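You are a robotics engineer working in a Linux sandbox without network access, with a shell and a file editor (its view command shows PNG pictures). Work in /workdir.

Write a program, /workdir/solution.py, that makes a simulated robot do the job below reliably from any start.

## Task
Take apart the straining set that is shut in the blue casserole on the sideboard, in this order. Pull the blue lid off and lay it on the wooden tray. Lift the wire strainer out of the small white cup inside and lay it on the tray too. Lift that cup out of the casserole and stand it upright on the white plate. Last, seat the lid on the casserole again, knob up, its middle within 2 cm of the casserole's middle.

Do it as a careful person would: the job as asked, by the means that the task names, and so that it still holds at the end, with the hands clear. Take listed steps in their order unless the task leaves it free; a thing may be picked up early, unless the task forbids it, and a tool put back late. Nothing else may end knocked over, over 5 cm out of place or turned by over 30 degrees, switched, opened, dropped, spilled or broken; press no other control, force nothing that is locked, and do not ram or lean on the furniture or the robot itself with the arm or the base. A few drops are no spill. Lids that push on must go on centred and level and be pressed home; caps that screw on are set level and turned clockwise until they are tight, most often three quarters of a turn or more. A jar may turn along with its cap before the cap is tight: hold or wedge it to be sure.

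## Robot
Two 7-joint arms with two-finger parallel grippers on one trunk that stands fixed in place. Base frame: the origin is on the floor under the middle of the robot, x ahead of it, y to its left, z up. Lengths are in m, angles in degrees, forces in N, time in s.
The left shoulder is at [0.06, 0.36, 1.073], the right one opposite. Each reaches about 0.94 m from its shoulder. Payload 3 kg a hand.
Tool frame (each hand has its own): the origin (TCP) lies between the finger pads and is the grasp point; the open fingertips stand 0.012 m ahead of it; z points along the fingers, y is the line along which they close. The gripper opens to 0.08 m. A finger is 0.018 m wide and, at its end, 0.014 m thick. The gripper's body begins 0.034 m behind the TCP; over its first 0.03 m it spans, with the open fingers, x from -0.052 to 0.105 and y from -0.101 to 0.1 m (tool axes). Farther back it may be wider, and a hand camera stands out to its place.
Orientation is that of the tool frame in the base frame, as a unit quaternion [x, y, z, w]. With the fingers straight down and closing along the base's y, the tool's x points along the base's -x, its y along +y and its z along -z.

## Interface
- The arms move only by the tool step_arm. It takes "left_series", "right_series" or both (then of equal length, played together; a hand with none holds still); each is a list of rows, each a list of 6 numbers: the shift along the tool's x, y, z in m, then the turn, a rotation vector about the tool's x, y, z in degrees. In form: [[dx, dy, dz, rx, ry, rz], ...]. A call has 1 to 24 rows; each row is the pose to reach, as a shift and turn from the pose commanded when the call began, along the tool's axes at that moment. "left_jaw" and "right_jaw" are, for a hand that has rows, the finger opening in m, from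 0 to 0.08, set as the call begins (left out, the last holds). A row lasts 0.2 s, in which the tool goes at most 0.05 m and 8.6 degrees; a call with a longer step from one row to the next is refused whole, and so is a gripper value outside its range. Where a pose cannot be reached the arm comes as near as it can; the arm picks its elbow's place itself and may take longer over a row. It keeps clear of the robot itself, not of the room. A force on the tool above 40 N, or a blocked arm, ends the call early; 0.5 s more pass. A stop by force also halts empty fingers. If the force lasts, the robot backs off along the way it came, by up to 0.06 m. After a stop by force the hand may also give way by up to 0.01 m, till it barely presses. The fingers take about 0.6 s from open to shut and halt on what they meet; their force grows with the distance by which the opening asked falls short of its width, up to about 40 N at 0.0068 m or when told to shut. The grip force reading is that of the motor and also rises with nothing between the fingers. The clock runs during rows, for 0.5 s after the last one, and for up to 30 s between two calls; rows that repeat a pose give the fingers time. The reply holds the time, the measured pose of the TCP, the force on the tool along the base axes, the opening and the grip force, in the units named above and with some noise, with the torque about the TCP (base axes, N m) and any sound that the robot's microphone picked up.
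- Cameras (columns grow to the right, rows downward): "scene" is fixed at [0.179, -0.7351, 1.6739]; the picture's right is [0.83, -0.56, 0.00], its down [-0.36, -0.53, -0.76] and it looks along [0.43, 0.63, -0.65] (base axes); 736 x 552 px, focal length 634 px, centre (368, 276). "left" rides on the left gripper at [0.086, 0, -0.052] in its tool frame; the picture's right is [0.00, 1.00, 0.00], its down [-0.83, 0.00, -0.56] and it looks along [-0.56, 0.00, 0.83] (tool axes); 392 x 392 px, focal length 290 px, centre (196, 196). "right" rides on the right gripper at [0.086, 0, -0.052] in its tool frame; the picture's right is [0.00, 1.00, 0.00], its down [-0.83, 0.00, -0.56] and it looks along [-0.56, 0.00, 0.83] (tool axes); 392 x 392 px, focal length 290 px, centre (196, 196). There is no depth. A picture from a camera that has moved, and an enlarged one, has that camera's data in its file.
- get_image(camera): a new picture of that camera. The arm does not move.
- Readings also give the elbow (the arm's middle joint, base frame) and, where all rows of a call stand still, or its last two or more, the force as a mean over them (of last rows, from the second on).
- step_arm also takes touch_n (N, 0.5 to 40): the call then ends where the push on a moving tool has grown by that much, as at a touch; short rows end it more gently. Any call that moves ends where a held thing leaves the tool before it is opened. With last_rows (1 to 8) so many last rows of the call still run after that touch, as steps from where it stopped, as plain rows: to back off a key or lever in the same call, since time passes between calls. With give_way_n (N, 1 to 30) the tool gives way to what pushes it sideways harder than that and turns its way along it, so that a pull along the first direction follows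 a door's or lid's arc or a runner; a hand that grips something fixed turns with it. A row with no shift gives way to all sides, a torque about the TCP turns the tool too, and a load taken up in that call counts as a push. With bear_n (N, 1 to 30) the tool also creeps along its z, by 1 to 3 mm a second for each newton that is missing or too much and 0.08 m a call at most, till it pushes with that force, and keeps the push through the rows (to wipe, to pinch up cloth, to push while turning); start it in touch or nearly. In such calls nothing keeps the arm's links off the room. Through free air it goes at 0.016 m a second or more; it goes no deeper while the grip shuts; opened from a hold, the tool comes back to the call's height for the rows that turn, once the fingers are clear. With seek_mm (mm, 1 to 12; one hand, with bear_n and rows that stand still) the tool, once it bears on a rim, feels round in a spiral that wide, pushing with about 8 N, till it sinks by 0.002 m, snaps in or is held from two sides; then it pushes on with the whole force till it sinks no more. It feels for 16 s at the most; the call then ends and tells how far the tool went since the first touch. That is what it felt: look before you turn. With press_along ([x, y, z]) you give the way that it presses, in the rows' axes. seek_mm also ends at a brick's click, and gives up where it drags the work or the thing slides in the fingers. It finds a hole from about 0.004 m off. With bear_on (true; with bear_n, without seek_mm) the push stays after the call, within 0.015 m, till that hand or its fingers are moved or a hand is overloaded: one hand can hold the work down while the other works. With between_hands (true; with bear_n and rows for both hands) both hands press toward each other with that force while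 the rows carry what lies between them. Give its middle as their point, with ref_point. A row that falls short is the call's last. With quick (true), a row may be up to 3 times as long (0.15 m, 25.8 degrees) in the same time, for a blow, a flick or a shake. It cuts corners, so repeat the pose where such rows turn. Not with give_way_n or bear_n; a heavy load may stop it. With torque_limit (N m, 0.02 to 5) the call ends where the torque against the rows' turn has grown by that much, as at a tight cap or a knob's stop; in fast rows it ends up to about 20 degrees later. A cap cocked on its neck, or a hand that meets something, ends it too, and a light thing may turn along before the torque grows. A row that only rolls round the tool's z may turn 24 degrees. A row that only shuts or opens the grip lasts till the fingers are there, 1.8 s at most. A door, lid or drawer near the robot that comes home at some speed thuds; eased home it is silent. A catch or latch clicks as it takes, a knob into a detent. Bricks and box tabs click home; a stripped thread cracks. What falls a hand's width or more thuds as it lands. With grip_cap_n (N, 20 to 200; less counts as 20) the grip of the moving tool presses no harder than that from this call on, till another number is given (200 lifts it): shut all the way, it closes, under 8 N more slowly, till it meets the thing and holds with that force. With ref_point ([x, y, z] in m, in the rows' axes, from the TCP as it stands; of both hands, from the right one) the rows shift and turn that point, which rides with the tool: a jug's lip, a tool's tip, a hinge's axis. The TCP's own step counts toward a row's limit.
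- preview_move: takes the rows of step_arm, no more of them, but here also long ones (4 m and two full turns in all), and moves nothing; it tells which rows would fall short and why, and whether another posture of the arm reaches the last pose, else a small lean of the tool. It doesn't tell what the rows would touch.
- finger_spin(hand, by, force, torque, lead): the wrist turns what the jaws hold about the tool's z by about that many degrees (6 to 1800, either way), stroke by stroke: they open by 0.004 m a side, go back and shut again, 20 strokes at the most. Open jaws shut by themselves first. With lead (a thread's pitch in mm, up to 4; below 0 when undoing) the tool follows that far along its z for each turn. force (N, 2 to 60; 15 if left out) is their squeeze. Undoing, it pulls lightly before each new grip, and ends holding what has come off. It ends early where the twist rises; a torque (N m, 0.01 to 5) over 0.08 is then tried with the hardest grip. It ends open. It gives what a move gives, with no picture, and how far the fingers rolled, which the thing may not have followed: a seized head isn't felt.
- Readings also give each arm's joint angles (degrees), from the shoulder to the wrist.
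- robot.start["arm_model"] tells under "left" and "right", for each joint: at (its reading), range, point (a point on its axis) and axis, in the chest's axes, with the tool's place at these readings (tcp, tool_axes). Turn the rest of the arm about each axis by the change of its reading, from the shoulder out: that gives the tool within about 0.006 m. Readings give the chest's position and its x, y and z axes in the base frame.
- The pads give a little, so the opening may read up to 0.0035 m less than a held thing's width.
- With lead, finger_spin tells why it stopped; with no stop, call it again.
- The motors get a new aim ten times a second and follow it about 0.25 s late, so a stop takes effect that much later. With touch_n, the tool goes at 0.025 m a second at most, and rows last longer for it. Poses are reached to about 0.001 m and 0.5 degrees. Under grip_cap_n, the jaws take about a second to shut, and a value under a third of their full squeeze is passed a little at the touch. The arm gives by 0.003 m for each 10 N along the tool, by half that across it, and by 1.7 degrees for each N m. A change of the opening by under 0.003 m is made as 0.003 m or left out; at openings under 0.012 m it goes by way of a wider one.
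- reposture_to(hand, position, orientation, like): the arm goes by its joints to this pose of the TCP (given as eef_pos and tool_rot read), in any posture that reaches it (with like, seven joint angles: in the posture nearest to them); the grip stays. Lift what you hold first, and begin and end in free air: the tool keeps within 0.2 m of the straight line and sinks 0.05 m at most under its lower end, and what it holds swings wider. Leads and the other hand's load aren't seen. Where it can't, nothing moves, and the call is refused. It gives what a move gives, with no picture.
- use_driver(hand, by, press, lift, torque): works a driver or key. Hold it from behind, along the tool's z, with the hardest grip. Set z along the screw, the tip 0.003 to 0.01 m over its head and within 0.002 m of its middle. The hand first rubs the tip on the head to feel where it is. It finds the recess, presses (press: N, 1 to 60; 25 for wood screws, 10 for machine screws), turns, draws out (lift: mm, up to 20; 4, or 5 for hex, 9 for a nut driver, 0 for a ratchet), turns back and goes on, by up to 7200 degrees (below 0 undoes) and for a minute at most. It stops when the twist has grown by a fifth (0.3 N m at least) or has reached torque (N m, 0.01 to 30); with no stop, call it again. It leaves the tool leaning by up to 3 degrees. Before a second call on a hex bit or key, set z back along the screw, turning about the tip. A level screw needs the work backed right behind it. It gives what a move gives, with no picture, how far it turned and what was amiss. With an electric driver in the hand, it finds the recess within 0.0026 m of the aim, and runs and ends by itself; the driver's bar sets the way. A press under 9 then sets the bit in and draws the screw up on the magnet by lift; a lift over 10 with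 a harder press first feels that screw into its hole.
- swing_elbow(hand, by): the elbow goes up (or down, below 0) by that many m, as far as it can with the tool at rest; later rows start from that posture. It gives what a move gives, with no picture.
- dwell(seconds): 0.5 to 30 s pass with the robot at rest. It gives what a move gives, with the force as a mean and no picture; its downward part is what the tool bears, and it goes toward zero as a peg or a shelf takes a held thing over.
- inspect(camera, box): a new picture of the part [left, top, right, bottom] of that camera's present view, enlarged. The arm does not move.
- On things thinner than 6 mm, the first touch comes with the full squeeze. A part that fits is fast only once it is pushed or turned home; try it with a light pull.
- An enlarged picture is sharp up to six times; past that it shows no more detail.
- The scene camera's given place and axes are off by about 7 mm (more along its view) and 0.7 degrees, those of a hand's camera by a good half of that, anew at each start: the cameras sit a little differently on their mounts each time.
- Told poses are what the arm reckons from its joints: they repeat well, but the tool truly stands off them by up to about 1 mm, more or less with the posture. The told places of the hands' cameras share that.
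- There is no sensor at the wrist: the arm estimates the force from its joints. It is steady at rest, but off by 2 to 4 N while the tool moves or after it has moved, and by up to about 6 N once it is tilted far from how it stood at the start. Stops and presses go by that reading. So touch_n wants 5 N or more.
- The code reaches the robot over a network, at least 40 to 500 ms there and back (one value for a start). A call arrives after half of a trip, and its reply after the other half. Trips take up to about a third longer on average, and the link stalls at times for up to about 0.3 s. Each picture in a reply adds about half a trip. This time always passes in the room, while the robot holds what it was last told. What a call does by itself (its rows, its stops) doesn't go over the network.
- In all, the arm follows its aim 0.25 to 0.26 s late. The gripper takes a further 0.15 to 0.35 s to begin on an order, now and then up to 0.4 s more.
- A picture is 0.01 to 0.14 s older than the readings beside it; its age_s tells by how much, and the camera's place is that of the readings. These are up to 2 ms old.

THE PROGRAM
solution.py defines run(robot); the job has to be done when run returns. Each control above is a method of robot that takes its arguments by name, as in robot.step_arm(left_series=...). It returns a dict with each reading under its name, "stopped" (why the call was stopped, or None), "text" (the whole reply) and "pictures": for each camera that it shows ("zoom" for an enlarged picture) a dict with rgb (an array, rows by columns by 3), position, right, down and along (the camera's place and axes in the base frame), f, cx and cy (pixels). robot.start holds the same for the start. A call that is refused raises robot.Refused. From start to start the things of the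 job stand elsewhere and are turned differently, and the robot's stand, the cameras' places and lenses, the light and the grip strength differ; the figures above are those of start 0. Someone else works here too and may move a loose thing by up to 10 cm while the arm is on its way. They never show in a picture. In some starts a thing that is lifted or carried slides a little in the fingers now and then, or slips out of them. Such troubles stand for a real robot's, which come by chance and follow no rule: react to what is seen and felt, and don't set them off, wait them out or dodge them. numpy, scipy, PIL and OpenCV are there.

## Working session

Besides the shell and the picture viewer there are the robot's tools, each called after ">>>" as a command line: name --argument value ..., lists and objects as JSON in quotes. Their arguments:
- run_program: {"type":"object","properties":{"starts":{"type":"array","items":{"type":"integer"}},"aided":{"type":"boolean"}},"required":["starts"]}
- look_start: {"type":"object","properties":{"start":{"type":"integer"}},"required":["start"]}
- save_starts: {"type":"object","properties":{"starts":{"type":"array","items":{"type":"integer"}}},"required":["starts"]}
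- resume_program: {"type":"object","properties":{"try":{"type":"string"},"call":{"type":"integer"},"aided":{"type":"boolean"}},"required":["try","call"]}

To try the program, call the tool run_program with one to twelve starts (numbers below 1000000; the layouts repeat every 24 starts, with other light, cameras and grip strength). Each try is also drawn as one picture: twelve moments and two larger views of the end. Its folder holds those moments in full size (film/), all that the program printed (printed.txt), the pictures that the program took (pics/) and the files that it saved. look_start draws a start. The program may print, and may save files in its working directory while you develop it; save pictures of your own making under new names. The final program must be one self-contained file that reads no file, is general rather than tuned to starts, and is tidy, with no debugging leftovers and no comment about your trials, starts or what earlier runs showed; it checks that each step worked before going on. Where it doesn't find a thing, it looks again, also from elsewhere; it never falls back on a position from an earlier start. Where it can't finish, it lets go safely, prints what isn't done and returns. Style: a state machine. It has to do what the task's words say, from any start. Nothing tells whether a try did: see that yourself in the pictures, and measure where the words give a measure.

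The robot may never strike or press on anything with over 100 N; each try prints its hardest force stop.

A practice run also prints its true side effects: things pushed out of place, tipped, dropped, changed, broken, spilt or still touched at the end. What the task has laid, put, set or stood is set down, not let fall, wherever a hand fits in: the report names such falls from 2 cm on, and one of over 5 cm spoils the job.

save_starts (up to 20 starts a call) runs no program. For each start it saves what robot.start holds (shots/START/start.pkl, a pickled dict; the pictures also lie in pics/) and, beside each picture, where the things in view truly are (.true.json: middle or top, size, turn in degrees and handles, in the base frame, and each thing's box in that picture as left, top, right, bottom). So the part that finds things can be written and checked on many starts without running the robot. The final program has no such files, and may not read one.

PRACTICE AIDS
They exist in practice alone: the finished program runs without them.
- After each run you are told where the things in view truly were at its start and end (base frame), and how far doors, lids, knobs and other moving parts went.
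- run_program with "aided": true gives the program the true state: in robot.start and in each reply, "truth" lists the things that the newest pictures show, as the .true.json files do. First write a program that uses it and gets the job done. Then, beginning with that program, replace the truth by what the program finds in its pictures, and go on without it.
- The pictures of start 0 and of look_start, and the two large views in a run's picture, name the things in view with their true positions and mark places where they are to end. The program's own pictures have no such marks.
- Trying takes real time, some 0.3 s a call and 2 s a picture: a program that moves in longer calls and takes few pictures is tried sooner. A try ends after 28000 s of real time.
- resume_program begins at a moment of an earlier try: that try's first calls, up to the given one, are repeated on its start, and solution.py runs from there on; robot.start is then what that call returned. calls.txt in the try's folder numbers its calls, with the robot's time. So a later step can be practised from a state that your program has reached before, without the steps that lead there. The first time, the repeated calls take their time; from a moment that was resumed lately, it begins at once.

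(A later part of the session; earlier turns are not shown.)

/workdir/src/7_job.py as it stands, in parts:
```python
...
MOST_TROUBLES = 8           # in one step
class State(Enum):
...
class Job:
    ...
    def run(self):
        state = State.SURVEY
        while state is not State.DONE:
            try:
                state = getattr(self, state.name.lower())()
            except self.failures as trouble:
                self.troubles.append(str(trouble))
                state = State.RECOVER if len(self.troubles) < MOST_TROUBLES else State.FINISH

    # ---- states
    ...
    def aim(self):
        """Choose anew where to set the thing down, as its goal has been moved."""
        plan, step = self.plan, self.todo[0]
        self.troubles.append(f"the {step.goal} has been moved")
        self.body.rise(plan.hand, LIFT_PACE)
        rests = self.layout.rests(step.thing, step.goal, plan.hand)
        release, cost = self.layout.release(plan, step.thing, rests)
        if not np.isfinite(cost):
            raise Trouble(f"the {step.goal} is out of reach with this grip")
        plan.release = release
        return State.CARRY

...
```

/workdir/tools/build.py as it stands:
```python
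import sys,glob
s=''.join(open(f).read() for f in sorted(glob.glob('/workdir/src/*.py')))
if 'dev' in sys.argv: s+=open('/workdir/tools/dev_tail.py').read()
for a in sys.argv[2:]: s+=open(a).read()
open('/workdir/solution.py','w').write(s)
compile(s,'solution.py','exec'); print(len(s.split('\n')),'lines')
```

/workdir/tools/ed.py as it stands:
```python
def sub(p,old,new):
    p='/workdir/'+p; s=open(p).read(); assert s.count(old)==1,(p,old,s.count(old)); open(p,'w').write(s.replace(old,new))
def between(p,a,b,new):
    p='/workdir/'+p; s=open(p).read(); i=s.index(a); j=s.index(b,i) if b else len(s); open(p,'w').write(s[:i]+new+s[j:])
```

View /workdir/runs/022_start121/film.png

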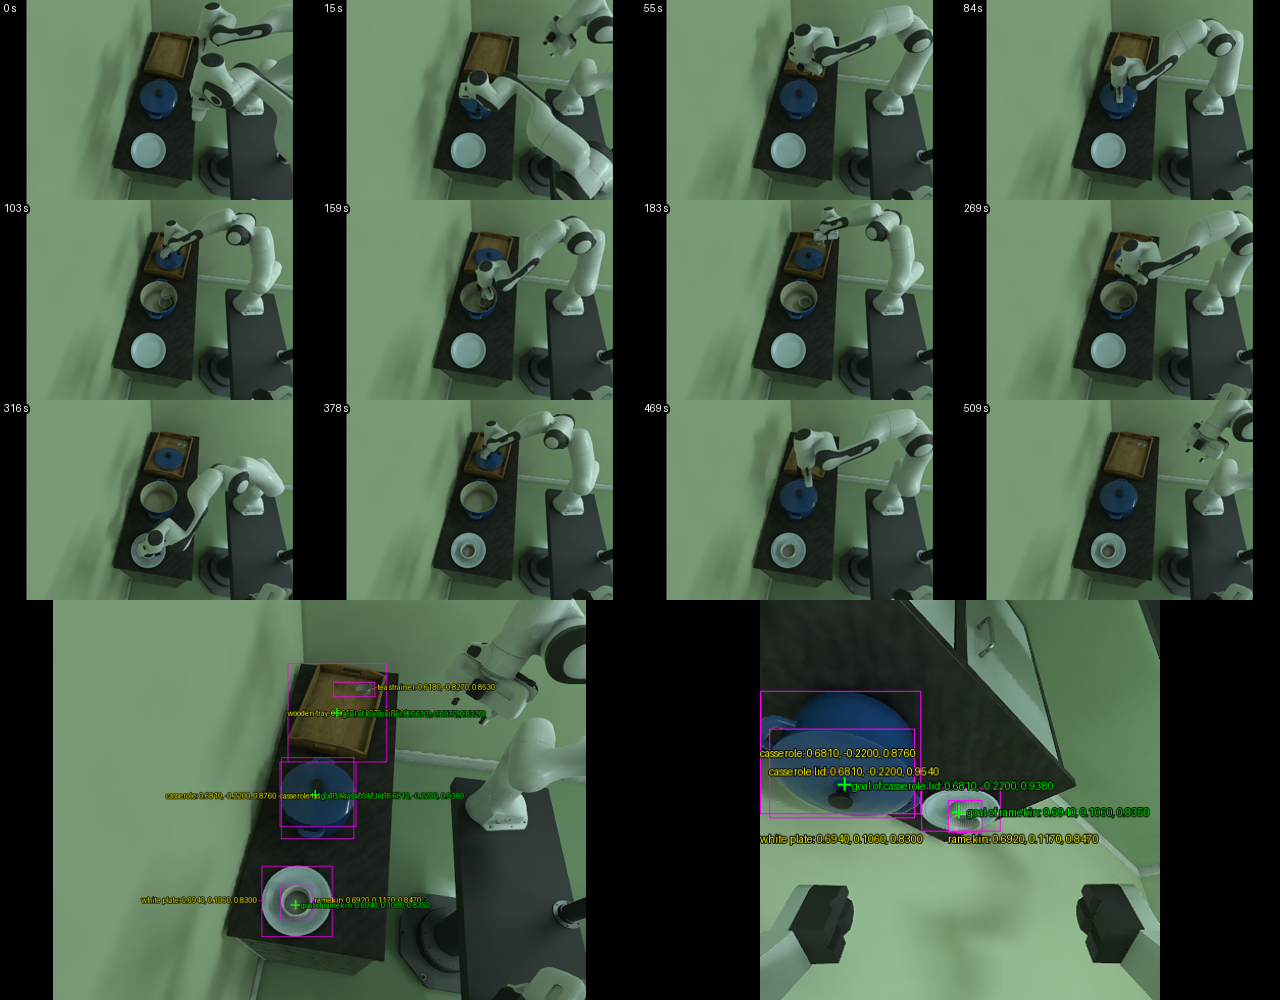

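```bash
cd /workdir && for s in 120 121 122 123 124 125 126 127 128 129 130 131; do echo -n "$s: dwell at: "; grep dwell runs/022_start$s/calls.txt | tr '\n' ';'; echo; done; sed -n 175,254p runs/022_start121/calls.txt | awk '{printf "%s %s %s | ", $1,$2,$4} END{print ""}'; ls runs/022_start121/pics | grep png | tr '\n' ' '; ls runs/022_start121/film; cat tools/dev_tail.py
```

```text
120: dwell at: 
121: dwell at: 120 245.1 s dwell;188 384.5 s dwell;
122: dwell at: 165 360.3 s dwell;
123: dwell at: 
124: dwell at: 
125: dwell at: 
126: dwell at: 
127: dwell at: 
128: dwell at: 
129: dwell at: 
130: dwell at: 
131: dwell at: 
175 359.0 get_image | 176 361.7 step_arm | 177 362.0 get_image | 178 364.6 step_arm | 179 364.9 get_image | 180 369.1 step_arm | 181 369.3 get_image | 182 374.8 step_arm | 183 377.8 step_arm | 184 378.1 get_image | 185 378.5 get_image | 186 381.4 step_arm | 187 383.2 step_arm | 188 384.5 dwell | 189 385.9 step_arm | 190 387.1 step_arm | 191 389.5 step_arm | 192 392.9 step_arm | 193 393.1 get_image | 194 395.8 step_arm | 195 396.1 get_image | 196 398.6 step_arm | 197 398.9 get_image | 198 405.4 step_arm | 199 405.6 get_image | 200 408.1 step_arm | 201 408.4 get_image | 202 411.1 step_arm | 203 411.3 get_image | 204 416.2 step_arm | 205 416.5 get_image | 206 421.9 step_arm | 207 424.9 step_arm | 208 425.2 get_image | 209 425.7 get_image | 210 428.7 step_arm | 211 432.8 step_arm | 212 437.2 step_arm | 213 437.5 get_image | 214 437.9 get_image | 215 438.3 get_image | 216 440.1 step_arm | 217 443.1 step_arm | 218 443.4 get_image | 219 443.9 get_image | 220 444.3 get_image | 221 445.9 step_arm | 222 447.1 step_arm | 223 448.3 step_arm | 224 449.5 step_arm | 225 450.6 step_arm | 226 451.8 step_arm | 227 453.0 step_arm | 228 454.2 step_arm | 229 455.4 step_arm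 | 230 458.8 step_arm | 231 460.1 step_arm | 232 461.3 step_arm | 233 462.3 step_arm | 234 465.7 step_arm | 235 466.0 get_image | 236 468.7 step_arm | 237 468.9 get_image | 238 471.5 step_arm | 239 471.8 get_image | 240 475.0 step_arm | 241 480.4 step_arm | 242 480.7 get_image | 243 483.2 step_arm | 244 483.5 get_image | 245 485.6 step_arm | 246 485.8 get_image | 247 494.3 step_arm | 248 497.8 step_arm | 249 498.1 get_image | 250 501.2 step_arm | 251 501.5 get_image | 252 504.0 step_arm | 253 504.3 get_image | 254 508.6 step_arm | 
000_left.png 000_right.png 000_scene.png 001_scene.png 002_left.png 003_right.png 007_left.png 008_scene.png 011_left.png 014_left.png 016_left.png 017_scene.png 021_right.png 023_right.png 024_scene.png 026_right.png 029_right.png 031_right.png 032_scene.png 036_right.png 039_right.png 041_right.png 044_right.png 048_scene.png 049_left.png 054_scene.png 055_left.png 056_right.png 060_scene.png 061_left.png 062_right.png 075_right.png 078_right.png 080_right.png 083_right.png 085_right.png 087_right.png 091_right.png 095_right.png 101_scene.png 102_left.png 103_right.png 107_scene.png 108_left.png 109_right.png 117_right.png 119_right.png 121_right.png 125_right.png 127_right.png 129_right.png 134_right.png 139_right.png 148_right.png 151_right.png 153_right.png 155_right.png 160_right.png 165_right.png 171_scene.png 172_left.png 173_right.png 179_scene.png 180_left.png 181_right.png 189_right.png 191_right.png 193_right.png 196_right.png 198_right.png 201_right.png 203_right.png 205_right.png 207_right.png 209_right.png 213_scene.png 214_left.png 222_right.png 224_right.png 227_right.png 229_right.png 231_right.png 233_right.png 235_right.png 239_scene.png 240_left.png 244_scene.png 245_left.png 246_right.png 249_scene.png 250_left.png 251_right.png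 266_right.png 269_right.png 271_right.png 274_right.png 276_right.png 278_right.png 282_left.png 284_left.png 286_left.png 00_0s.png
01_15s.png
02_55s.png
03_84s.png
04_103s.png
05_159s.png
06_183s.png
07_269s.png
08_316s.png
09_378s.png
10_469s.png
11_509s.png


# ======================================================================= dev wrapper
import pickle as _pickle, time as _time, traceback as _tb
_LOG = open("log.txt", "w")
_REC = {"views": [], "locates": []}
def _log(*a):
    print(*a, file=_LOG); _LOG.flush()
def _p(pose):
    if pose is None: return "None"
    e = Rotation.from_matrix(pose[:3, :3]).as_euler("ZYX", degrees=True)
    return "[%.4f %.4f %.4f | %.1f %.1f %.1f]" % (*pose[:3, 3], *e)
_TN = {"lid": "casserole lid", "tray": "wooden tray", "plate": "white plate", "casserole": "casserole", "strainer": "tea strainer", "cup": "ramekin"}
_TRUTH = {}
class _Robot:
    def __init__(s, r): s.r = r; s.start = r.start; s.Refused = r.Refused; s.n = 0
    def __getattr__(s, name):
        def call(**k):
            s.n += 1
            try: rep = getattr(s.r, name)(**k)
            except s.r.Refused as e:
                _log("  #%d REFUSED" % s.n, name, e); raise
            for t in rep.get("truth") or []: _TRUTH[t["name"]] = t
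            if name == "step_arm":
                h = "left" if "left_series" in k else "right"
                _log("  #%d t%.1f %s rows %d %s pos %s F %s T %s w %.4f g %.0f J6,7 %s %s" % (s.n, rep["clock"], h, len(k[h + "_series"]), {a: b for a, b in k.items() if "series" not in a}, rep[h + "_eef_pos"], rep[h + "_force"], rep[h + "_ft_torque"], rep[h + "_gripper_width"], rep[h + "_grasp_force"], rep[h + "_joint angles"][5:], "STOP " + rep["stopped"][11:75] if rep["stopped"] else ""))
                extra = [a for a in rep if not a.startswith(("left", "right", "chest")) and a not in ("stopped", "text", "clock", "pictures", "truth") and not a.startswith("stopped")]
                if extra: _log("     extra", {a: rep[a] for a in extra})
                if any(w in rep["text"] for w in ("short", "sound", "hear", "thud")): _log("     text", [l for l in rep["text"].split("\n") if any(w in l for w in ("short", "sound", "hear", "thud"))])
            else:
                _log("  #%d %s %s" % (s.n, name, k))
            return rep
        return call
_picture = Body.picture
def _rec_picture(self, camera, *a, **k):
    v = _picture(self, camera, *a, **k); v.index = len(_REC["views"]); v.call = self.robot.n
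    _REC["views"].append(dict(camera=camera, picture=dict(self.readings["pictures"][camera]), call=v.call, truth=self.readings.get("truth")))
    job = _JOB[0]
    if job.holding and self.readings.get("truth"):
        name = job.todo[0].thing
        for T in self.readings["truth"]:
            if T["name"] == _TN[name] and camera == job.plan.hand:
                _log("  HELD", name, "thought", _p(job.held_pose()), "true", T["centre"], T["foot_top_z"], T["tilt"], T["yaw"])
    return v
Body.picture = _rec_picture
_search, _locate, _last = search, locate, {}
def search(*a, **k):
    r = _search(*a, **k); _last["s"] = (r[0][r[1].argmax()], r[1].max()); return r
def locate(name, views, guesses, radius, *a, **k):
    t0 = _time.time()
    r = _locate(name, views, guesses, radius, *a, **k)
    p = _last["s"][0] if r is None else r
    T = _TRUTH.get(_TN[name])
    err = "" if not T else "true %s %s tilt %s err %.1f %.1f" % (T["centre"], T["foot_top_z"], T["tilt"], *(1e3 * (p[:2, 3] - T["centre"][:2])))
    _log("  LOCATE %s views %s r %.2f %s %s -> %s %s score %.2f sup %.2f seen %.2f %s %.1fs" % (name, [v.index for v in views], radius, a, k, "MISS" if r is None else "ok", _p(p), _last["s"][1], *support(SHAPES[name], p, views), err, _time.time() - t0))
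    for v in views: v.cache.clear()
    _REC["locates"].append(dict(name=name, views=[v.index for v in views], free=[np.packbits(v.free > 0.5) for v in views], guesses=guesses, radius=radius, a=a, k=k, pose=p, ok=r is not None, mounts=dict(views[0].mounts), truth=dict(_TRUTH)))
    return r
_has_moved = Job.has_moved
def _hm(self, name, views):
    shape, thought = SHAPES[name], self.layout.poses[name]
    near = fit(shape, thought, SETTLING, views)
    T = _TRUTH.get(_TN[name])
    _log("  STAYS %s views %s thought %s sup %.2f seen %.2f drift %.1f" % (name, [v.index for v in views], _p(thought), *support(shape, near, views), 1e3 * shape.misfit(near, thought)))
    _REC.setdefault("stays", []).append(dict(name=name, views=[v.index for v in views], free=[np.packbits(v.free > 0.5) for v in views], pose=thought, mounts=dict(views[0].mounts), truth=dict(_TRUTH)))
    r = _has_moved(self, name, views)
    if r: _log("  MOVED", name); _REC.setdefault("troubles", []).append("MOVED " + name)
    return r
Job.has_moved = _hm
def _wrap(name):
    f = getattr(Job, name)
    def g(self):
        _log("==", name.upper(), self.todo[0].words if self.todo else "", "t=%.0f" % self.body.readings["clock"])
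        try: r = f(self)
        except Exception as e:
            _log("!! TROUBLE", name, repr(e)); _REC.setdefault("troubles", []).append("%s: %s" % (name, e)); raise
        if name == "calibrate":
            _log("  mounts", {c: _p(m) for c, m in self.body.mounts.items()})
        if name in ("calibrate", "check", "final_check"):
            _log("  layout", {n: _p(p) for n, p in self.layout.poses.items()}, self.layout.on)
        if name in ("look", "aim") and self.plan:
            p = self.plan; _log("  plan", p.hand, "cost %.1f" % p.cost, "hold", _p(p.hold), "grasp", _p(p.grasp), "release", _p(p.release), "rest", _p(p.release @ inverse(p.hold)))
        return r
    setattr(Job, name, g)
for _s in State:
    if _s is not State.DONE: _wrap(_s.name.lower())
_JOB, _init = [], Job.__init__
def _job_init(self, robot): _init(self, robot); _JOB.append(self)
Job.__init__ = _job_init
_run = run
def run(robot):
    try: _run(_Robot(robot))
    except Exception:
        _log(_tb.format_exc()); print(_tb.format_exc()[-600:])
    import resource; _log("MB", resource.getrusage(0).ru_maxrss / 1e3, "cpu", _time.process_time())
    _pickle.dump(_REC, open("rec.pkl", "wb"))
    if _REC.get("troubles"): print(len(_REC["troubles"]), "troubles")
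```

```bash
cd /workdir && sed -n 108,135p runs/022_start121/calls.txt | awk '{printf "%s %s %s | ", $1,$2,$4} END{print ""}'; sed -n 155,178p runs/022_start122/calls.txt | awk '{printf "%s %s %s | ", $1,$2,$4} END{print ""}'; ls runs/022_start122/pics | grep png | tr '\n' ' ' | cut -c900-1500
python3 - <<'E'
import cv2, numpy as np, glob, os
def pics(run):
    calls=[l.split() for l in open(f'runs/{run}/calls.txt')]
    ims=[int(c[0]) for c in calls if c[3]=='get_image']
    files=sorted(f for f in glob.glob(f'runs/{run}/pics/*.png') if not os.path.basename(f).startswith('000'))
    print(run,len(ims),len(files))
    return dict(zip(ims,files))
rows=[]
for run,call in (('022_start121',120),('022_start121',188),('022_start122',165)):
    p=pics(run); b=[c for c in p if c<call][-2:]; a=[c for c in p if c>call][:3]
    row=[]
    for c in b+a:
        im=cv2.resize(cv2.imread(p[c]),(320,320)); cv2.putText(im,f'{run[-3:]} call {c} '+('before' if c<call else 'after'),(4,16),0,0.55,(0,255,255),2); row.append(im)
    rows.append(np.hstack(row))
cv2.imwrite('/tmp/retry022.png',np.vstack(rows))
E
```

```text
108 220.4 step_arm | 109 220.7 get_image | 110 224.6 step_arm | 111 227.0 step_arm | 112 228.8 step_arm | 113 229.0 get_image | 114 234.9 step_arm | 115 236.3 step_arm | 116 239.3 step_arm | 117 239.6 get_image | 118 242.0 step_arm | 119 243.8 step_arm | 120 245.1 dwell | 121 246.5 step_arm | 122 248.1 step_arm | 123 250.5 step_arm | 124 253.3 step_arm | 125 253.6 get_image | 126 255.9 step_arm | 127 258.9 step_arm | 128 259.2 get_image | 129 261.7 step_arm | 130 262.0 get_image | 131 264.6 step_arm | 132 264.9 get_image | 133 268.9 step_arm | 134 271.2 step_arm | 135 276.6 step_arm | 
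155 336.8 get_image | 156 340.2 step_arm | 157 342.6 step_arm | 158 342.9 get_image | 159 348.6 step_arm | 160 351.5 step_arm | 161 351.9 get_image | 162 352.5 get_image | 163 355.5 step_arm | 164 358.8 step_arm | 165 360.3 dwell | 166 361.6 step_arm | 167 364.1 step_arm | 168 367.8 step_arm | 169 368.2 get_image | 170 370.9 step_arm | 171 371.3 get_image | 172 374.0 step_arm | 173 374.4 get_image | 174 377.9 step_arm | 175 382.8 step_arm | 176 383.2 get_image | 177 385.9 step_arm | 178 386.3 get_image | 
1_right.png 183_right.png 185_right.png 189_right.png 192_scene.png 193_left.png 200_right.png 203_right.png 205_right.png 208_right.png 210_right.png 212_right.png 216_right.png 219_scene.png 220_left.png 224_scene.png 225_left.png 226_right.png 230_scene.png 231_left.png 232_right.png 245_right.png 248_right.png 250_right.png 253_right.png 255_right.png 257_right.png 261_left.png 263_left.png 265_left.png 
022_start121 98 98
022_start121 98 98
022_start122 92 92
```

View /tmp/retry022.png

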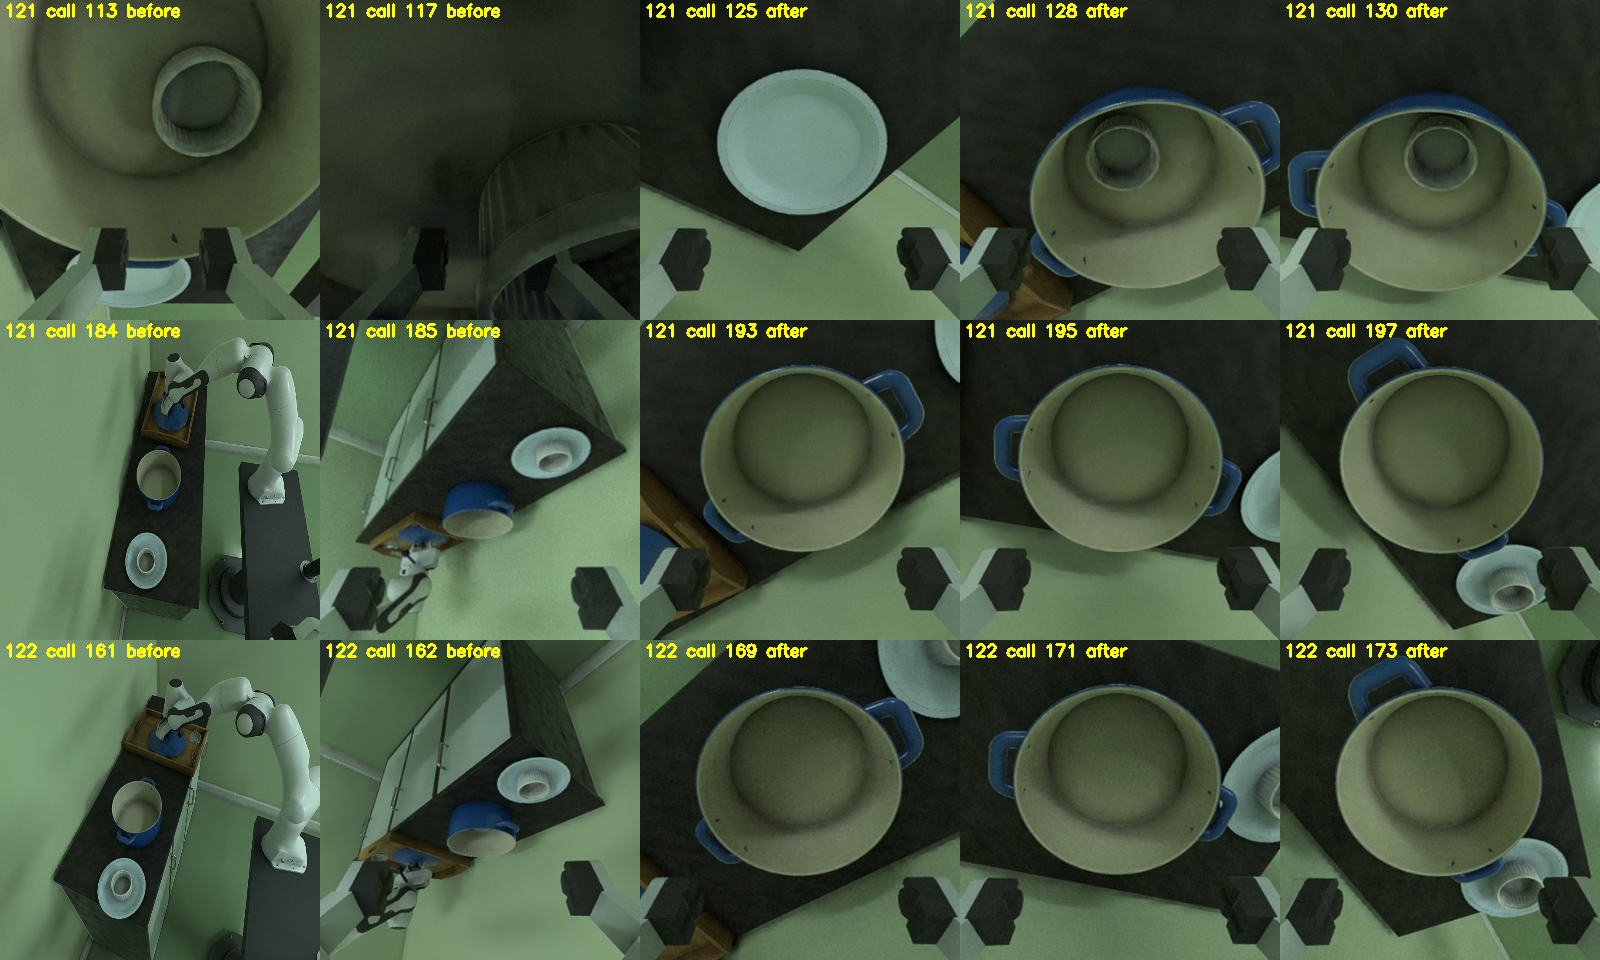

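```bash
cd /workdir && cp solution.py /workdir/solution_022.py && cat > solution.py <<'E'
def run(robot):
    s = robot.start
    print("stopped:", s.get("stopped"))
    print({k: s[k] for k in s if k in ("clock", "right_eef_pos", "right_force", "right_gripper_width", "right_grasp_force")})
    print([l for l in s.get("text", "").split("\n") if any(w in l for w in ("sound", "hear", "thud"))])
E
```

```text
(no output)
```

>>> resume_program --try "022_start121" --call 119

```text
start 121: the program ran to its end; ended at 244 s after 0 calls; force stops 0; side effects: none; picture: runs/023_start121/film.png
truly, at the start (base frame, m): casserole lid middle [0.681, -0.22, 0.954], turned -90.0 degrees; wooden tray middle [0.661, -0.697, 0.851], turned 84.0 degrees; white plate middle [0.694, 0.106, 0.83], turned -109.0 degrees; casserole middle [0.681, -0.22, 0.876], turned -90.0 degrees
truly, at the end (base frame, m): casserole lid middle [0.666, -0.657, 0.859], turned -128.0 degrees; wooden tray middle [0.661, -0.697, 0.851], turned 84.0 degrees; tea strainer middle [0.618, -0.827, 0.853], turned 164.0 degrees; ramekin middle [0.639, -0.219, 0.849], turned -90.0 degrees; white plate middle [0.694, 0.106, 0.83], turned -109.0 degrees; casserole middle [0.681, -0.22, 0.876], turned -90.0 degrees
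stopped: stopped in row 6 (right hand): the held thing left the tool; the commanded pose is now the measured one
{'clock': 243.8, 'right_eef_pos': [0.6771, -0.2141, 0.9084], 'right_force': [0.2, -1.1, -1.0], 'right_gripper_width': 0.0, 'right_grasp_force': 24.5}
[]
```

>>> resume_program --try "022_start121" --call 187

```text
start 121: the program ran to its end; ended at 385 s after 0 calls; force stops 0; side effects: casserole lid is still touched; picture: runs/024_start121/film.png
truly, at the start (base frame, m): casserole lid middle [0.681, -0.22, 0.954], turned -90.0 degrees; wooden tray middle [0.661, -0.697, 0.851], turned 84.0 degrees; white plate middle [0.694, 0.106, 0.83], turned -109.0 degrees; casserole middle [0.681, -0.22, 0.876], turned -90.0 degrees
truly, at the end (base frame, m): casserole lid middle [0.666, -0.656, 0.987], turned -128.0 degrees; wooden tray middle [0.661, -0.697, 0.851], turned 84.0 degrees; tea strainer middle [0.618, -0.827, 0.853], turned 164.0 degrees; ramekin middle [0.692, 0.117, 0.847], turned 118.0 degrees; white plate middle [0.694, 0.106, 0.83], turned -109.0 degrees; casserole middle [0.681, -0.22, 0.876], turned -90.0 degrees
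stopped: None
{'clock': 385.1, 'right_eef_pos': [0.6661, -0.6564, 1.0057], 'right_force': [0.0, 0.5, -13.0], 'right_gripper_width': 0.0407, 'right_grasp_force': 31.3}
[]
```

>>> resume_program --try "022_start122" --call 164

```text
start 122: the program ran to its end; ended at 359 s after 0 calls; force stops 0; side effects: casserole lid was dropped, not set down; casserole lid was let fall 8 cm into its place; picture: runs/025_start122/film.png
truly, at the start (base frame, m): casserole lid middle [0.76, -0.166, 0.954], turned -90.0 degrees; wooden tray middle [0.778, -0.672, 0.851], turned 176.0 degrees; white plate middle [0.72, 0.104, 0.83], turned -90.0 degrees; casserole middle [0.76, -0.166, 0.876], turned -90.0 degrees
truly, at the end (base frame, m): casserole lid middle [0.781, -0.673, 0.859], turned -129.0 degrees; wooden tray middle [0.778, -0.672, 0.851], turned 176.0 degrees; tea strainer middle [0.6, -0.676, 0.853], turned -79.0 degrees; ramekin middle [0.717, 0.104, 0.847], turned 138.0 degrees; white plate middle [0.72, 0.104, 0.83], turned -90.0 degrees; casserole middle [0.76, -0.166, 0.876], turned -90.0 degrees
stopped: stopped in row 12 (right hand): the held thing left the tool; the commanded pose is now the measured one
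{'clock': 358.8, 'right_eef_pos': [0.78, -0.673, 0.9872], 'right_force': [-0.2, -1.5, -1.0], 'right_gripper_width': 0.0, 'right_grasp_force': 32.3}
[]
```

```bash
cd /workdir && python3 tools/build.py && cmp solution.py solution_022.py && echo restored
```

```text
1467 lines
restored
```

```bash
cd /workdir && python3 - <<'E'
import sys
sys.path.insert(0,'tools')
from ed import sub
sub('src/7_job.py','''                self.troubles.append(str(trouble))
                state = State.RECOVER if len(self.troubles) < MOST_TROUBLES else State.FINISH
''','''                self.report(str(trouble))
                state = State.RECOVER if len(self.troubles) < MOST_TROUBLES else State.FINISH

    def report(self, trouble):
        """Tell of a trouble, and count it against the present step."""
        task = self.todo[0].words if self.todo else "check the result"
        print(f"While trying to {task}: {trouble}.")
        self.troubles.append(trouble)
''')
sub('src/7_job.py','''        self.troubles.append(f"the {step.goal} has been moved")
''','''        self.report(f"the {step.goal} has been moved")
''')
E
python3 tools/build.py && awk 'length>100{print FILENAME": "FNR}' solution.py; diff solution_022.py solution.py; md5sum solution.py
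```

```text
1473 lines
1193c1193
<                 self.troubles.append(str(trouble))
---
>                 self.report(str(trouble))
1195a1196,1201
>     def report(self, trouble):
>         """Tell of a trouble, and count it against the present step."""
>         task = self.todo[0].words if self.todo else "check the result"
>         print(f"While trying to {task}: {trouble}.")
>         self.troubles.append(trouble)
> 
1274c1280
<         self.troubles.append(f"the {step.goal} has been moved")
---
>         self.report(f"the {step.goal} has been moved")
277a93d00c2a35de74dfd6d946c4a10f  solution.py
```

>>> run_program --starts '[132,133,134,135,136,137,138,139,140,141,142,143]'

```text
start 132: the program ran to its end; ended at 414 s after 206 calls; force stops 0; side effects: none; picture: runs/026_start132/film.png
truly, at the start (base frame, m): casserole lid middle [0.51, -0.122, 0.954], turned -90.0 degrees; wooden tray middle [0.526, -0.646, 0.851], turned 74.0 degrees; white plate middle [0.47, 0.148, 0.83], turned -90.0 degrees; casserole middle [0.51, -0.122, 0.876], turned -90.0 degrees
truly, at the end (base frame, m): casserole lid middle [0.509, -0.122, 0.954], turned -87.0 degrees; wooden tray middle [0.526, -0.646, 0.851], turned 74.0 degrees; tea strainer middle [0.447, -0.747, 0.853], turned -44.0 degrees; ramekin middle [0.466, 0.135, 0.847], turned 33.0 degrees; white plate middle [0.47, 0.148, 0.83], turned -90.0 degrees; casserole middle [0.51, -0.122, 0.876], turned -90.0 degrees
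Done.

start 133: the program ran to its end; ended at 395 s after 204 calls; force stops 0; side effects: none; picture: runs/026_start133/film.png
truly, at the start (base frame, m): casserole lid middle [0.61, -0.224, 0.954], turned -90.0 degrees; wooden tray middle [0.614, -0.691, 0.851], turned -33.0 degrees; white plate middle [0.529, 0.214, 0.83], turned 95.0 degrees; casserole middle [0.61, -0.224, 0.876], turned -90.0 degrees
truly, at the end (base frame, m): casserole lid middle [0.61, -0.223, 0.954], turned -95.0 degrees; wooden tray middle [0.614, -0.691, 0.851], turned -33.0 degrees; tea strainer middle [0.523, -0.613, 0.853], turned -152.0 degrees; ramekin middle [0.53, 0.226, 0.847], turned -145.0 degrees; white plate middle [0.529, 0.214, 0.83], turned 95.0 degrees; casserole middle [0.61, -0.224, 0.876], turned -90.0 degrees
Done.

start 134: the program ran to its end; ended at 375 s after 208 calls; force stops 0; side effects: none; picture: runs/026_start134/film.png
truly, at the start (base frame, m): casserole lid middle [0.701, -0.07, 0.954], turned -90.0 degrees; wooden tray middle [0.667, -0.678, 0.851], turned 179.0 degrees; white plate middle [0.686, 0.271, 0.83], turned 68.0 degrees; casserole middle [0.701, -0.07, 0.876], turned -90.0 degrees
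truly, at the end (base frame, m): casserole lid middle [0.7, -0.069, 0.954], turned -92.0 degrees; wooden tray middle [0.667, -0.678, 0.851], turned 179.0 degrees; tea strainer middle [0.794, -0.632, 0.853], turned 125.0 degrees; ramekin middle [0.695, 0.274, 0.847], turned 68.0 degrees; white plate middle [0.686, 0.271, 0.83], turned 68.0 degrees; casserole middle [0.701, -0.07, 0.876], turned -90.0 degrees
Done.

start 135: the program ran to its end; ended at 390 s after 207 calls; force stops 0; side effects: none; picture: runs/026_start135/film.png
truly, at the start (base frame, m): casserole lid middle [0.56, -0.078, 0.954], turned -90.0 degrees; wooden tray middle [0.57, -0.589, 0.851], turned 47.0 degrees; white plate middle [0.52, 0.192, 0.83], turned -90.0 degrees; casserole middle [0.56, -0.078, 0.876], turned -90.0 degrees
truly, at the end (base frame, m): casserole lid middle [0.559, -0.078, 0.954], turned -89.0 degrees; wooden tray middle [0.57, -0.589, 0.851], turned 47.0 degrees; tea strainer middle [0.436, -0.691, 0.853], turned 128.0 degrees; ramekin middle [0.517, 0.194, 0.847], turned 49.0 degrees; white plate middle [0.52, 0.192, 0.83], turned -90.0 degrees; casserole middle [0.56, -0.078, 0.876], turned -90.0 degrees
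Done.

start 136: the program ran to its end; ended at 455 s after 235 calls; force stops 0; side effects: none; picture: runs/026_start136/film.png
truly, at the start (base frame, m): casserole lid middle [0.56, -0.117, 0.954], turned -90.0 degrees; wooden tray middle [0.55, -0.64, 0.851], turned -3.0 degrees; white plate middle [0.625, 0.239, 0.83], turned -180.0 degrees; casserole middle [0.56, -0.117, 0.876], turned -90.0 degrees
truly, at the end (base frame, m): casserole lid middle [0.561, -0.117, 0.954], turned -84.0 degrees; wooden tray middle [0.55, -0.64, 0.851], turned -3.0 degrees; tea strainer middle [0.697, -0.588, 0.853], turned 131.0 degrees; ramekin middle [0.627, 0.237, 0.847], turned -179.0 degrees; white plate middle [0.625, 0.239, 0.83], turned -180.0 degrees; casserole middle [0.56, -0.117, 0.876], turned -90.0 degrees
While trying to stand the cup on the plate: the left hand was stopped: stopped in row 5 (left hand): the held thing left the tool; the commanded pose is now the measured one.
Done.

start 137: the program ran to its end; ended at 366 s after 214 calls; force stops 0; side effects: none; picture: runs/026_start137/film.png
truly, at the start (base frame, m): casserole lid middle [0.684, -0.07, 0.954], turned -90.0 degrees; wooden tray middle [0.757, -0.551, 0.851], turned -128.0 degrees; white plate middle [0.696, 0.282, 0.83], turned 32.0 degrees; casserole middle [0.684, -0.07, 0.876], turned -90.0 degrees
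truly, at the end (base frame, m): casserole lid middle [0.686, -0.07, 0.954], turned -97.0 degrees; wooden tray middle [0.757, -0.551, 0.851], turned -128.0 degrees; tea strainer middle [0.824, -0.4, 0.853], turned 162.0 degrees; ramekin middle [0.707, 0.287, 0.847], turned 51.0 degrees; white plate middle [0.696, 0.283, 0.83], turned 32.0 degrees; casserole middle [0.684, -0.07, 0.876], turned -90.0 degrees
Done.

start 138: the program ran to its end; ended at 487 s after 251 calls; force stops 0; side effects: none; picture: runs/026_start138/film.png
truly, at the start (base frame, m): casserole lid middle [0.61, -0.097, 0.954], turned -90.0 degrees; wooden tray middle [0.654, -0.59, 0.851], turned 112.0 degrees; white plate middle [0.608, 0.278, 0.83], turned -142.0 degrees; casserole middle [0.61, -0.097, 0.876], turned -90.0 degrees
truly, at the end (base frame, m): casserole lid middle [0.61, -0.094, 0.954], turned -83.0 degrees; wooden tray middle [0.654, -0.59, 0.851], turned 112.0 degrees; tea strainer middle [0.695, -0.747, 0.853], turned 41.0 degrees; ramekin middle [0.605, 0.275, 0.847], turned 71.0 degrees; white plate middle [0.608, 0.278, 0.83], turned -142.0 degrees; casserole middle [0.608, -0.095, 0.876], turned -90.0 degrees
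While trying to seat the lid on the casserole: the right hand was stopped: stopped in row 5 (right hand): the held thing left the tool; the commanded pose is now the measured one.
While trying to seat the lid on the casserole: the right hand was stopped: stopped in row 6 (right hand): the held thing left the tool; the commanded pose is now the measured one.
Done.

start 139: the program ran to its end; ended at 425 s after 201 calls; force stops 0; side effects: none; picture: runs/026_start139/film.png
truly, at the start (base frame, m): casserole lid middle [0.629, 0.022, 0.954], turned -45.0 degrees; wooden tray middle [0.919, -0.332, 0.851], turned 131.0 degrees; white plate middle [0.436, 0.266, 0.83], turned 17.0 degrees; casserole middle [0.629, 0.022, 0.876], turned -45.0 degrees
truly, at the end (base frame, m): casserole lid middle [0.627, 0.024, 0.954], turned -54.0 degrees; wooden tray middle [0.919, -0.332, 0.851], turned 131.0 degrees; tea strainer middle [0.78, -0.224, 0.853], turned -129.0 degrees; ramekin middle [0.432, 0.255, 0.847], turned 32.0 degrees; white plate middle [0.436, 0.266, 0.83], turned 17.0 degrees; casserole middle [0.629, 0.022, 0.876], turned -45.0 degrees
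Done.

start 140: the program ran to its end; ended at 407 s after 202 calls; force stops 0; side effects: none; picture: runs/026_start140/film.png
truly, at the start (base frame, m): casserole lid middle [0.603, 0.118, 0.954], turned -45.0 degrees; wooden tray middle [0.973, -0.249, 0.851], turned -138.0 degrees; white plate middle [0.384, 0.281, 0.83], turned -45.0 degrees; casserole middle [0.603, 0.118, 0.876], turned -45.0 degrees
truly, at the end (base frame, m): casserole lid middle [0.603, 0.114, 0.954], turned -41.0 degrees; wooden tray middle [0.973, -0.249, 0.851], turned -138.0 degrees; tea strainer middle [0.821, -0.34, 0.853], turned 132.0 degrees; ramekin middle [0.384, 0.271, 0.847], turned -37.0 degrees; white plate middle [0.384, 0.281, 0.83], turned -45.0 degrees; casserole middle [0.603, 0.118, 0.876], turned -45.0 degrees
Done.

start 141: the program ran to its end; ended at 403 s after 205 calls; force stops 0; side effects: none; picture: runs/026_start141/film.png
truly, at the start (base frame, m): casserole lid middle [0.597, 0.054, 0.954], turned -45.0 degrees; wooden tray middle [0.946, -0.258, 0.851], turned 99.0 degrees; white plate middle [0.378, 0.217, 0.83], turned -45.0 degrees; casserole middle [0.597, 0.054, 0.876], turned -45.0 degrees
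truly, at the end (base frame, m): casserole lid middle [0.595, 0.05, 0.954], turned -38.0 degrees; wooden tray middle [0.946, -0.258, 0.851], turned 99.0 degrees; tea strainer middle [0.88, -0.134, 0.853], turned 157.0 degrees; ramekin middle [0.379, 0.206, 0.847], turned -42.0 degrees; white plate middle [0.377, 0.216, 0.83], turned -45.0 degrees; casserole middle [0.597, 0.054, 0.876], turned -45.0 degrees
Done.

start 142: the program ran to its end; ended at 425 s after 203 calls; force stops 0; side effects: none; picture: runs/026_start142/film.png
truly, at the start (base frame, m): casserole lid middle [0.61, -0.18, 0.954], turned -90.0 degrees; wooden tray middle [0.683, -0.603, 0.851], turned -96.0 degrees; white plate middle [0.632, 0.15, 0.83], turned -21.0 degrees; casserole middle [0.61, -0.18, 0.876], turned -90.0 degrees
truly, at the end (base frame, m): casserole lid middle [0.61, -0.18, 0.954], turned -85.0 degrees; wooden tray middle [0.683, -0.603, 0.851], turned -96.0 degrees; tea strainer middle [0.645, -0.704, 0.853], turned 175.0 degrees; ramekin middle [0.631, 0.149, 0.847], turned 179.0 degrees; white plate middle [0.632, 0.15, 0.83], turned -21.0 degrees; casserole middle [0.61, -0.18, 0.876], turned -90.0 degrees
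Done.

start 143: the program ran to its end; ended at 448 s after 222 calls; force stops 0; side effects: none; picture: runs/026_start143/film.png
truly, at the start (base frame, m): casserole lid middle [0.56, -0.109, 0.954], turned -90.0 degrees; wooden tray middle [0.629, -0.63, 0.851], turned 74.0 degrees; white plate middle [0.577, 0.17, 0.83], turned 89.0 degrees; casserole middle [0.56, -0.109, 0.876], turned -90.0 degrees
truly, at the end (base frame, m): casserole lid middle [0.561, -0.11, 0.954], turned -87.0 degrees; wooden tray middle [0.629, -0.63, 0.851], turned 74.0 degrees; tea strainer middle [0.64, -0.462, 0.853], turned 173.0 degrees; ramekin middle [0.575, 0.18, 0.847], turned 7.0 degrees; white plate middle [0.577, 0.17, 0.83], turned 89.0 degrees; casserole middle [0.56, -0.109, 0.876], turned -90.0 degrees
While trying to stand the cup on the plate: the cup has been moved.
Done.
```

```bash
cd /workdir && md5sum solution.py runs/026_start132/solution.py && python3 - <<'E'
import numpy as np, cv2, glob
# start: lid, casserole, tray(x,y,turn), strainer, cup, plate   (true end places of run 026)
R={132:((.509,-.122),(.51,-.122),(.526,-.646,74),(.447,-.747,-44),(.466,.135),(.47,.148)),
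133:((.61,-.223),(.61,-.224),(.614,-.691,-33),(.523,-.613,-152),(.53,.226),(.529,.214)),
134:((.7,-.069),(.701,-.07),(.667,-.678,179),(.794,-.632,125),(.695,.274),(.686,.271)),
135:((.559,-.078),(.56,-.078),(.57,-.589,47),(.436,-.691,128),(.517,.194),(.52,.192)),
136:((.561,-.117),(.56,-.117),(.55,-.64,-3),(.697,-.588,131),(.627,.237),(.625,.239)),
137:((.686,-.07),(.684,-.07),(.757,-.551,-128),(.824,-.4,162),(.707,.287),(.696,.283)),
138:((.61,-.094),(.608,-.095),(.654,-.59,112),(.695,-.747,41),(.605,.275),(.608,.278)),
139:((.627,.024),(.629,.022),(.919,-.332,131),(.78,-.224,-129),(.432,.255),(.436,.266)),
140:((.603,.114),(.603,.118),(.973,-.249,-138),(.821,-.34,132),(.384,.271),(.384,.281)),
141:((.595,.05),(.597,.054),(.946,-.258,99),(.88,-.134,157),(.379,.206),(.377,.216)),
142:((.61,-.18),(.61,-.18),(.683,-.603,-96),(.645,-.704,175),(.631,.149),(.632,.15)),
143:((.561,-.11),(.56,-.109),(.629,-.63,74),(.64,-.462,173),(.575,.18),(.577,.17))}
for s,(l,c,t,st,cu,p) in R.items():
    a=np.radians(t[2]); d=np.array(st[:2])-t[:2]
    print(s,'lid off %.1f mm'%(1e3*np.hypot(*np.subtract(l,c))),'cup off plate middle %.1f mm'%(1e3*np.hypot(*np.subtract(cu,p))),
      'strainer in tray frame (%.3f, %.3f) of (0.219, 0.144)'%(d[0]*np.cos(a)+d[1]*np.sin(a),-d[0]*np.sin(a)+d[1]*np.cos(a)))
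ims=[]
for s in R:
    im=cv2.imread(f'runs/026_start{s}/film.png')[600:,40:600]
    im=cv2.resize(im,(480,343)); cv2.putText(im,str(s),(16,24),0,0.8,(0,255,255),2); ims.append(im)
cv2.imwrite('/tmp/ends026.png',np.vstack([np.hstack(ims[i:i+4]) for i in (0,4,8)]))
E
```

```text
277a93d00c2a35de74dfd6d946c4a10f  solution.py
277a93d00c2a35de74dfd6d946c4a10f  runs/026_start132/solution.py
132 lid off 1.0 mm cup off plate middle 13.6 mm strainer in tray frame (-0.119, 0.048) of (0.219, 0.144)
133 lid off 1.0 mm cup off plate middle 12.0 mm strainer in tray frame (-0.119, 0.016) of (0.219, 0.144)
134 lid off 1.4 mm cup off plate middle 9.5 mm strainer in tray frame (-0.126, -0.048) of (0.219, 0.144)
135 lid off 1.0 mm cup off plate middle 3.6 mm strainer in tray frame (-0.166, 0.028) of (0.219, 0.144)
136 lid off 1.0 mm cup off plate middle 2.8 mm strainer in tray frame (0.144, 0.060) of (0.219, 0.144)
137 lid off 2.0 mm cup off plate middle 11.7 mm strainer in tray frame (-0.160, -0.040) of (0.219, 0.144)
138 lid off 2.2 mm cup off plate middle 4.2 mm strainer in tray frame (-0.161, 0.021) of (0.219, 0.144)
139 lid off 2.8 mm cup off plate middle 11.7 mm strainer in tray frame (0.173, 0.034) of (0.219, 0.144)
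140 lid off 4.0 mm cup off plate middle 10.0 mm strainer in tray frame (0.174, -0.034) of (0.219, 0.144)
141 lid off 4.5 mm cup off plate middle 10.2 mm strainer in tray frame (0.133, 0.046) of (0.219, 0.144)
142 lid off 0.0 mm cup off plate middle 1.4 mm strainer in tray frame (0.104, -0.027) of (0.219, 0.144)
143 lid off 1.4 mm cup off plate middle 10.2 mm strainer in tray frame (0.165, 0.036) of (0.219, 0.144)
```

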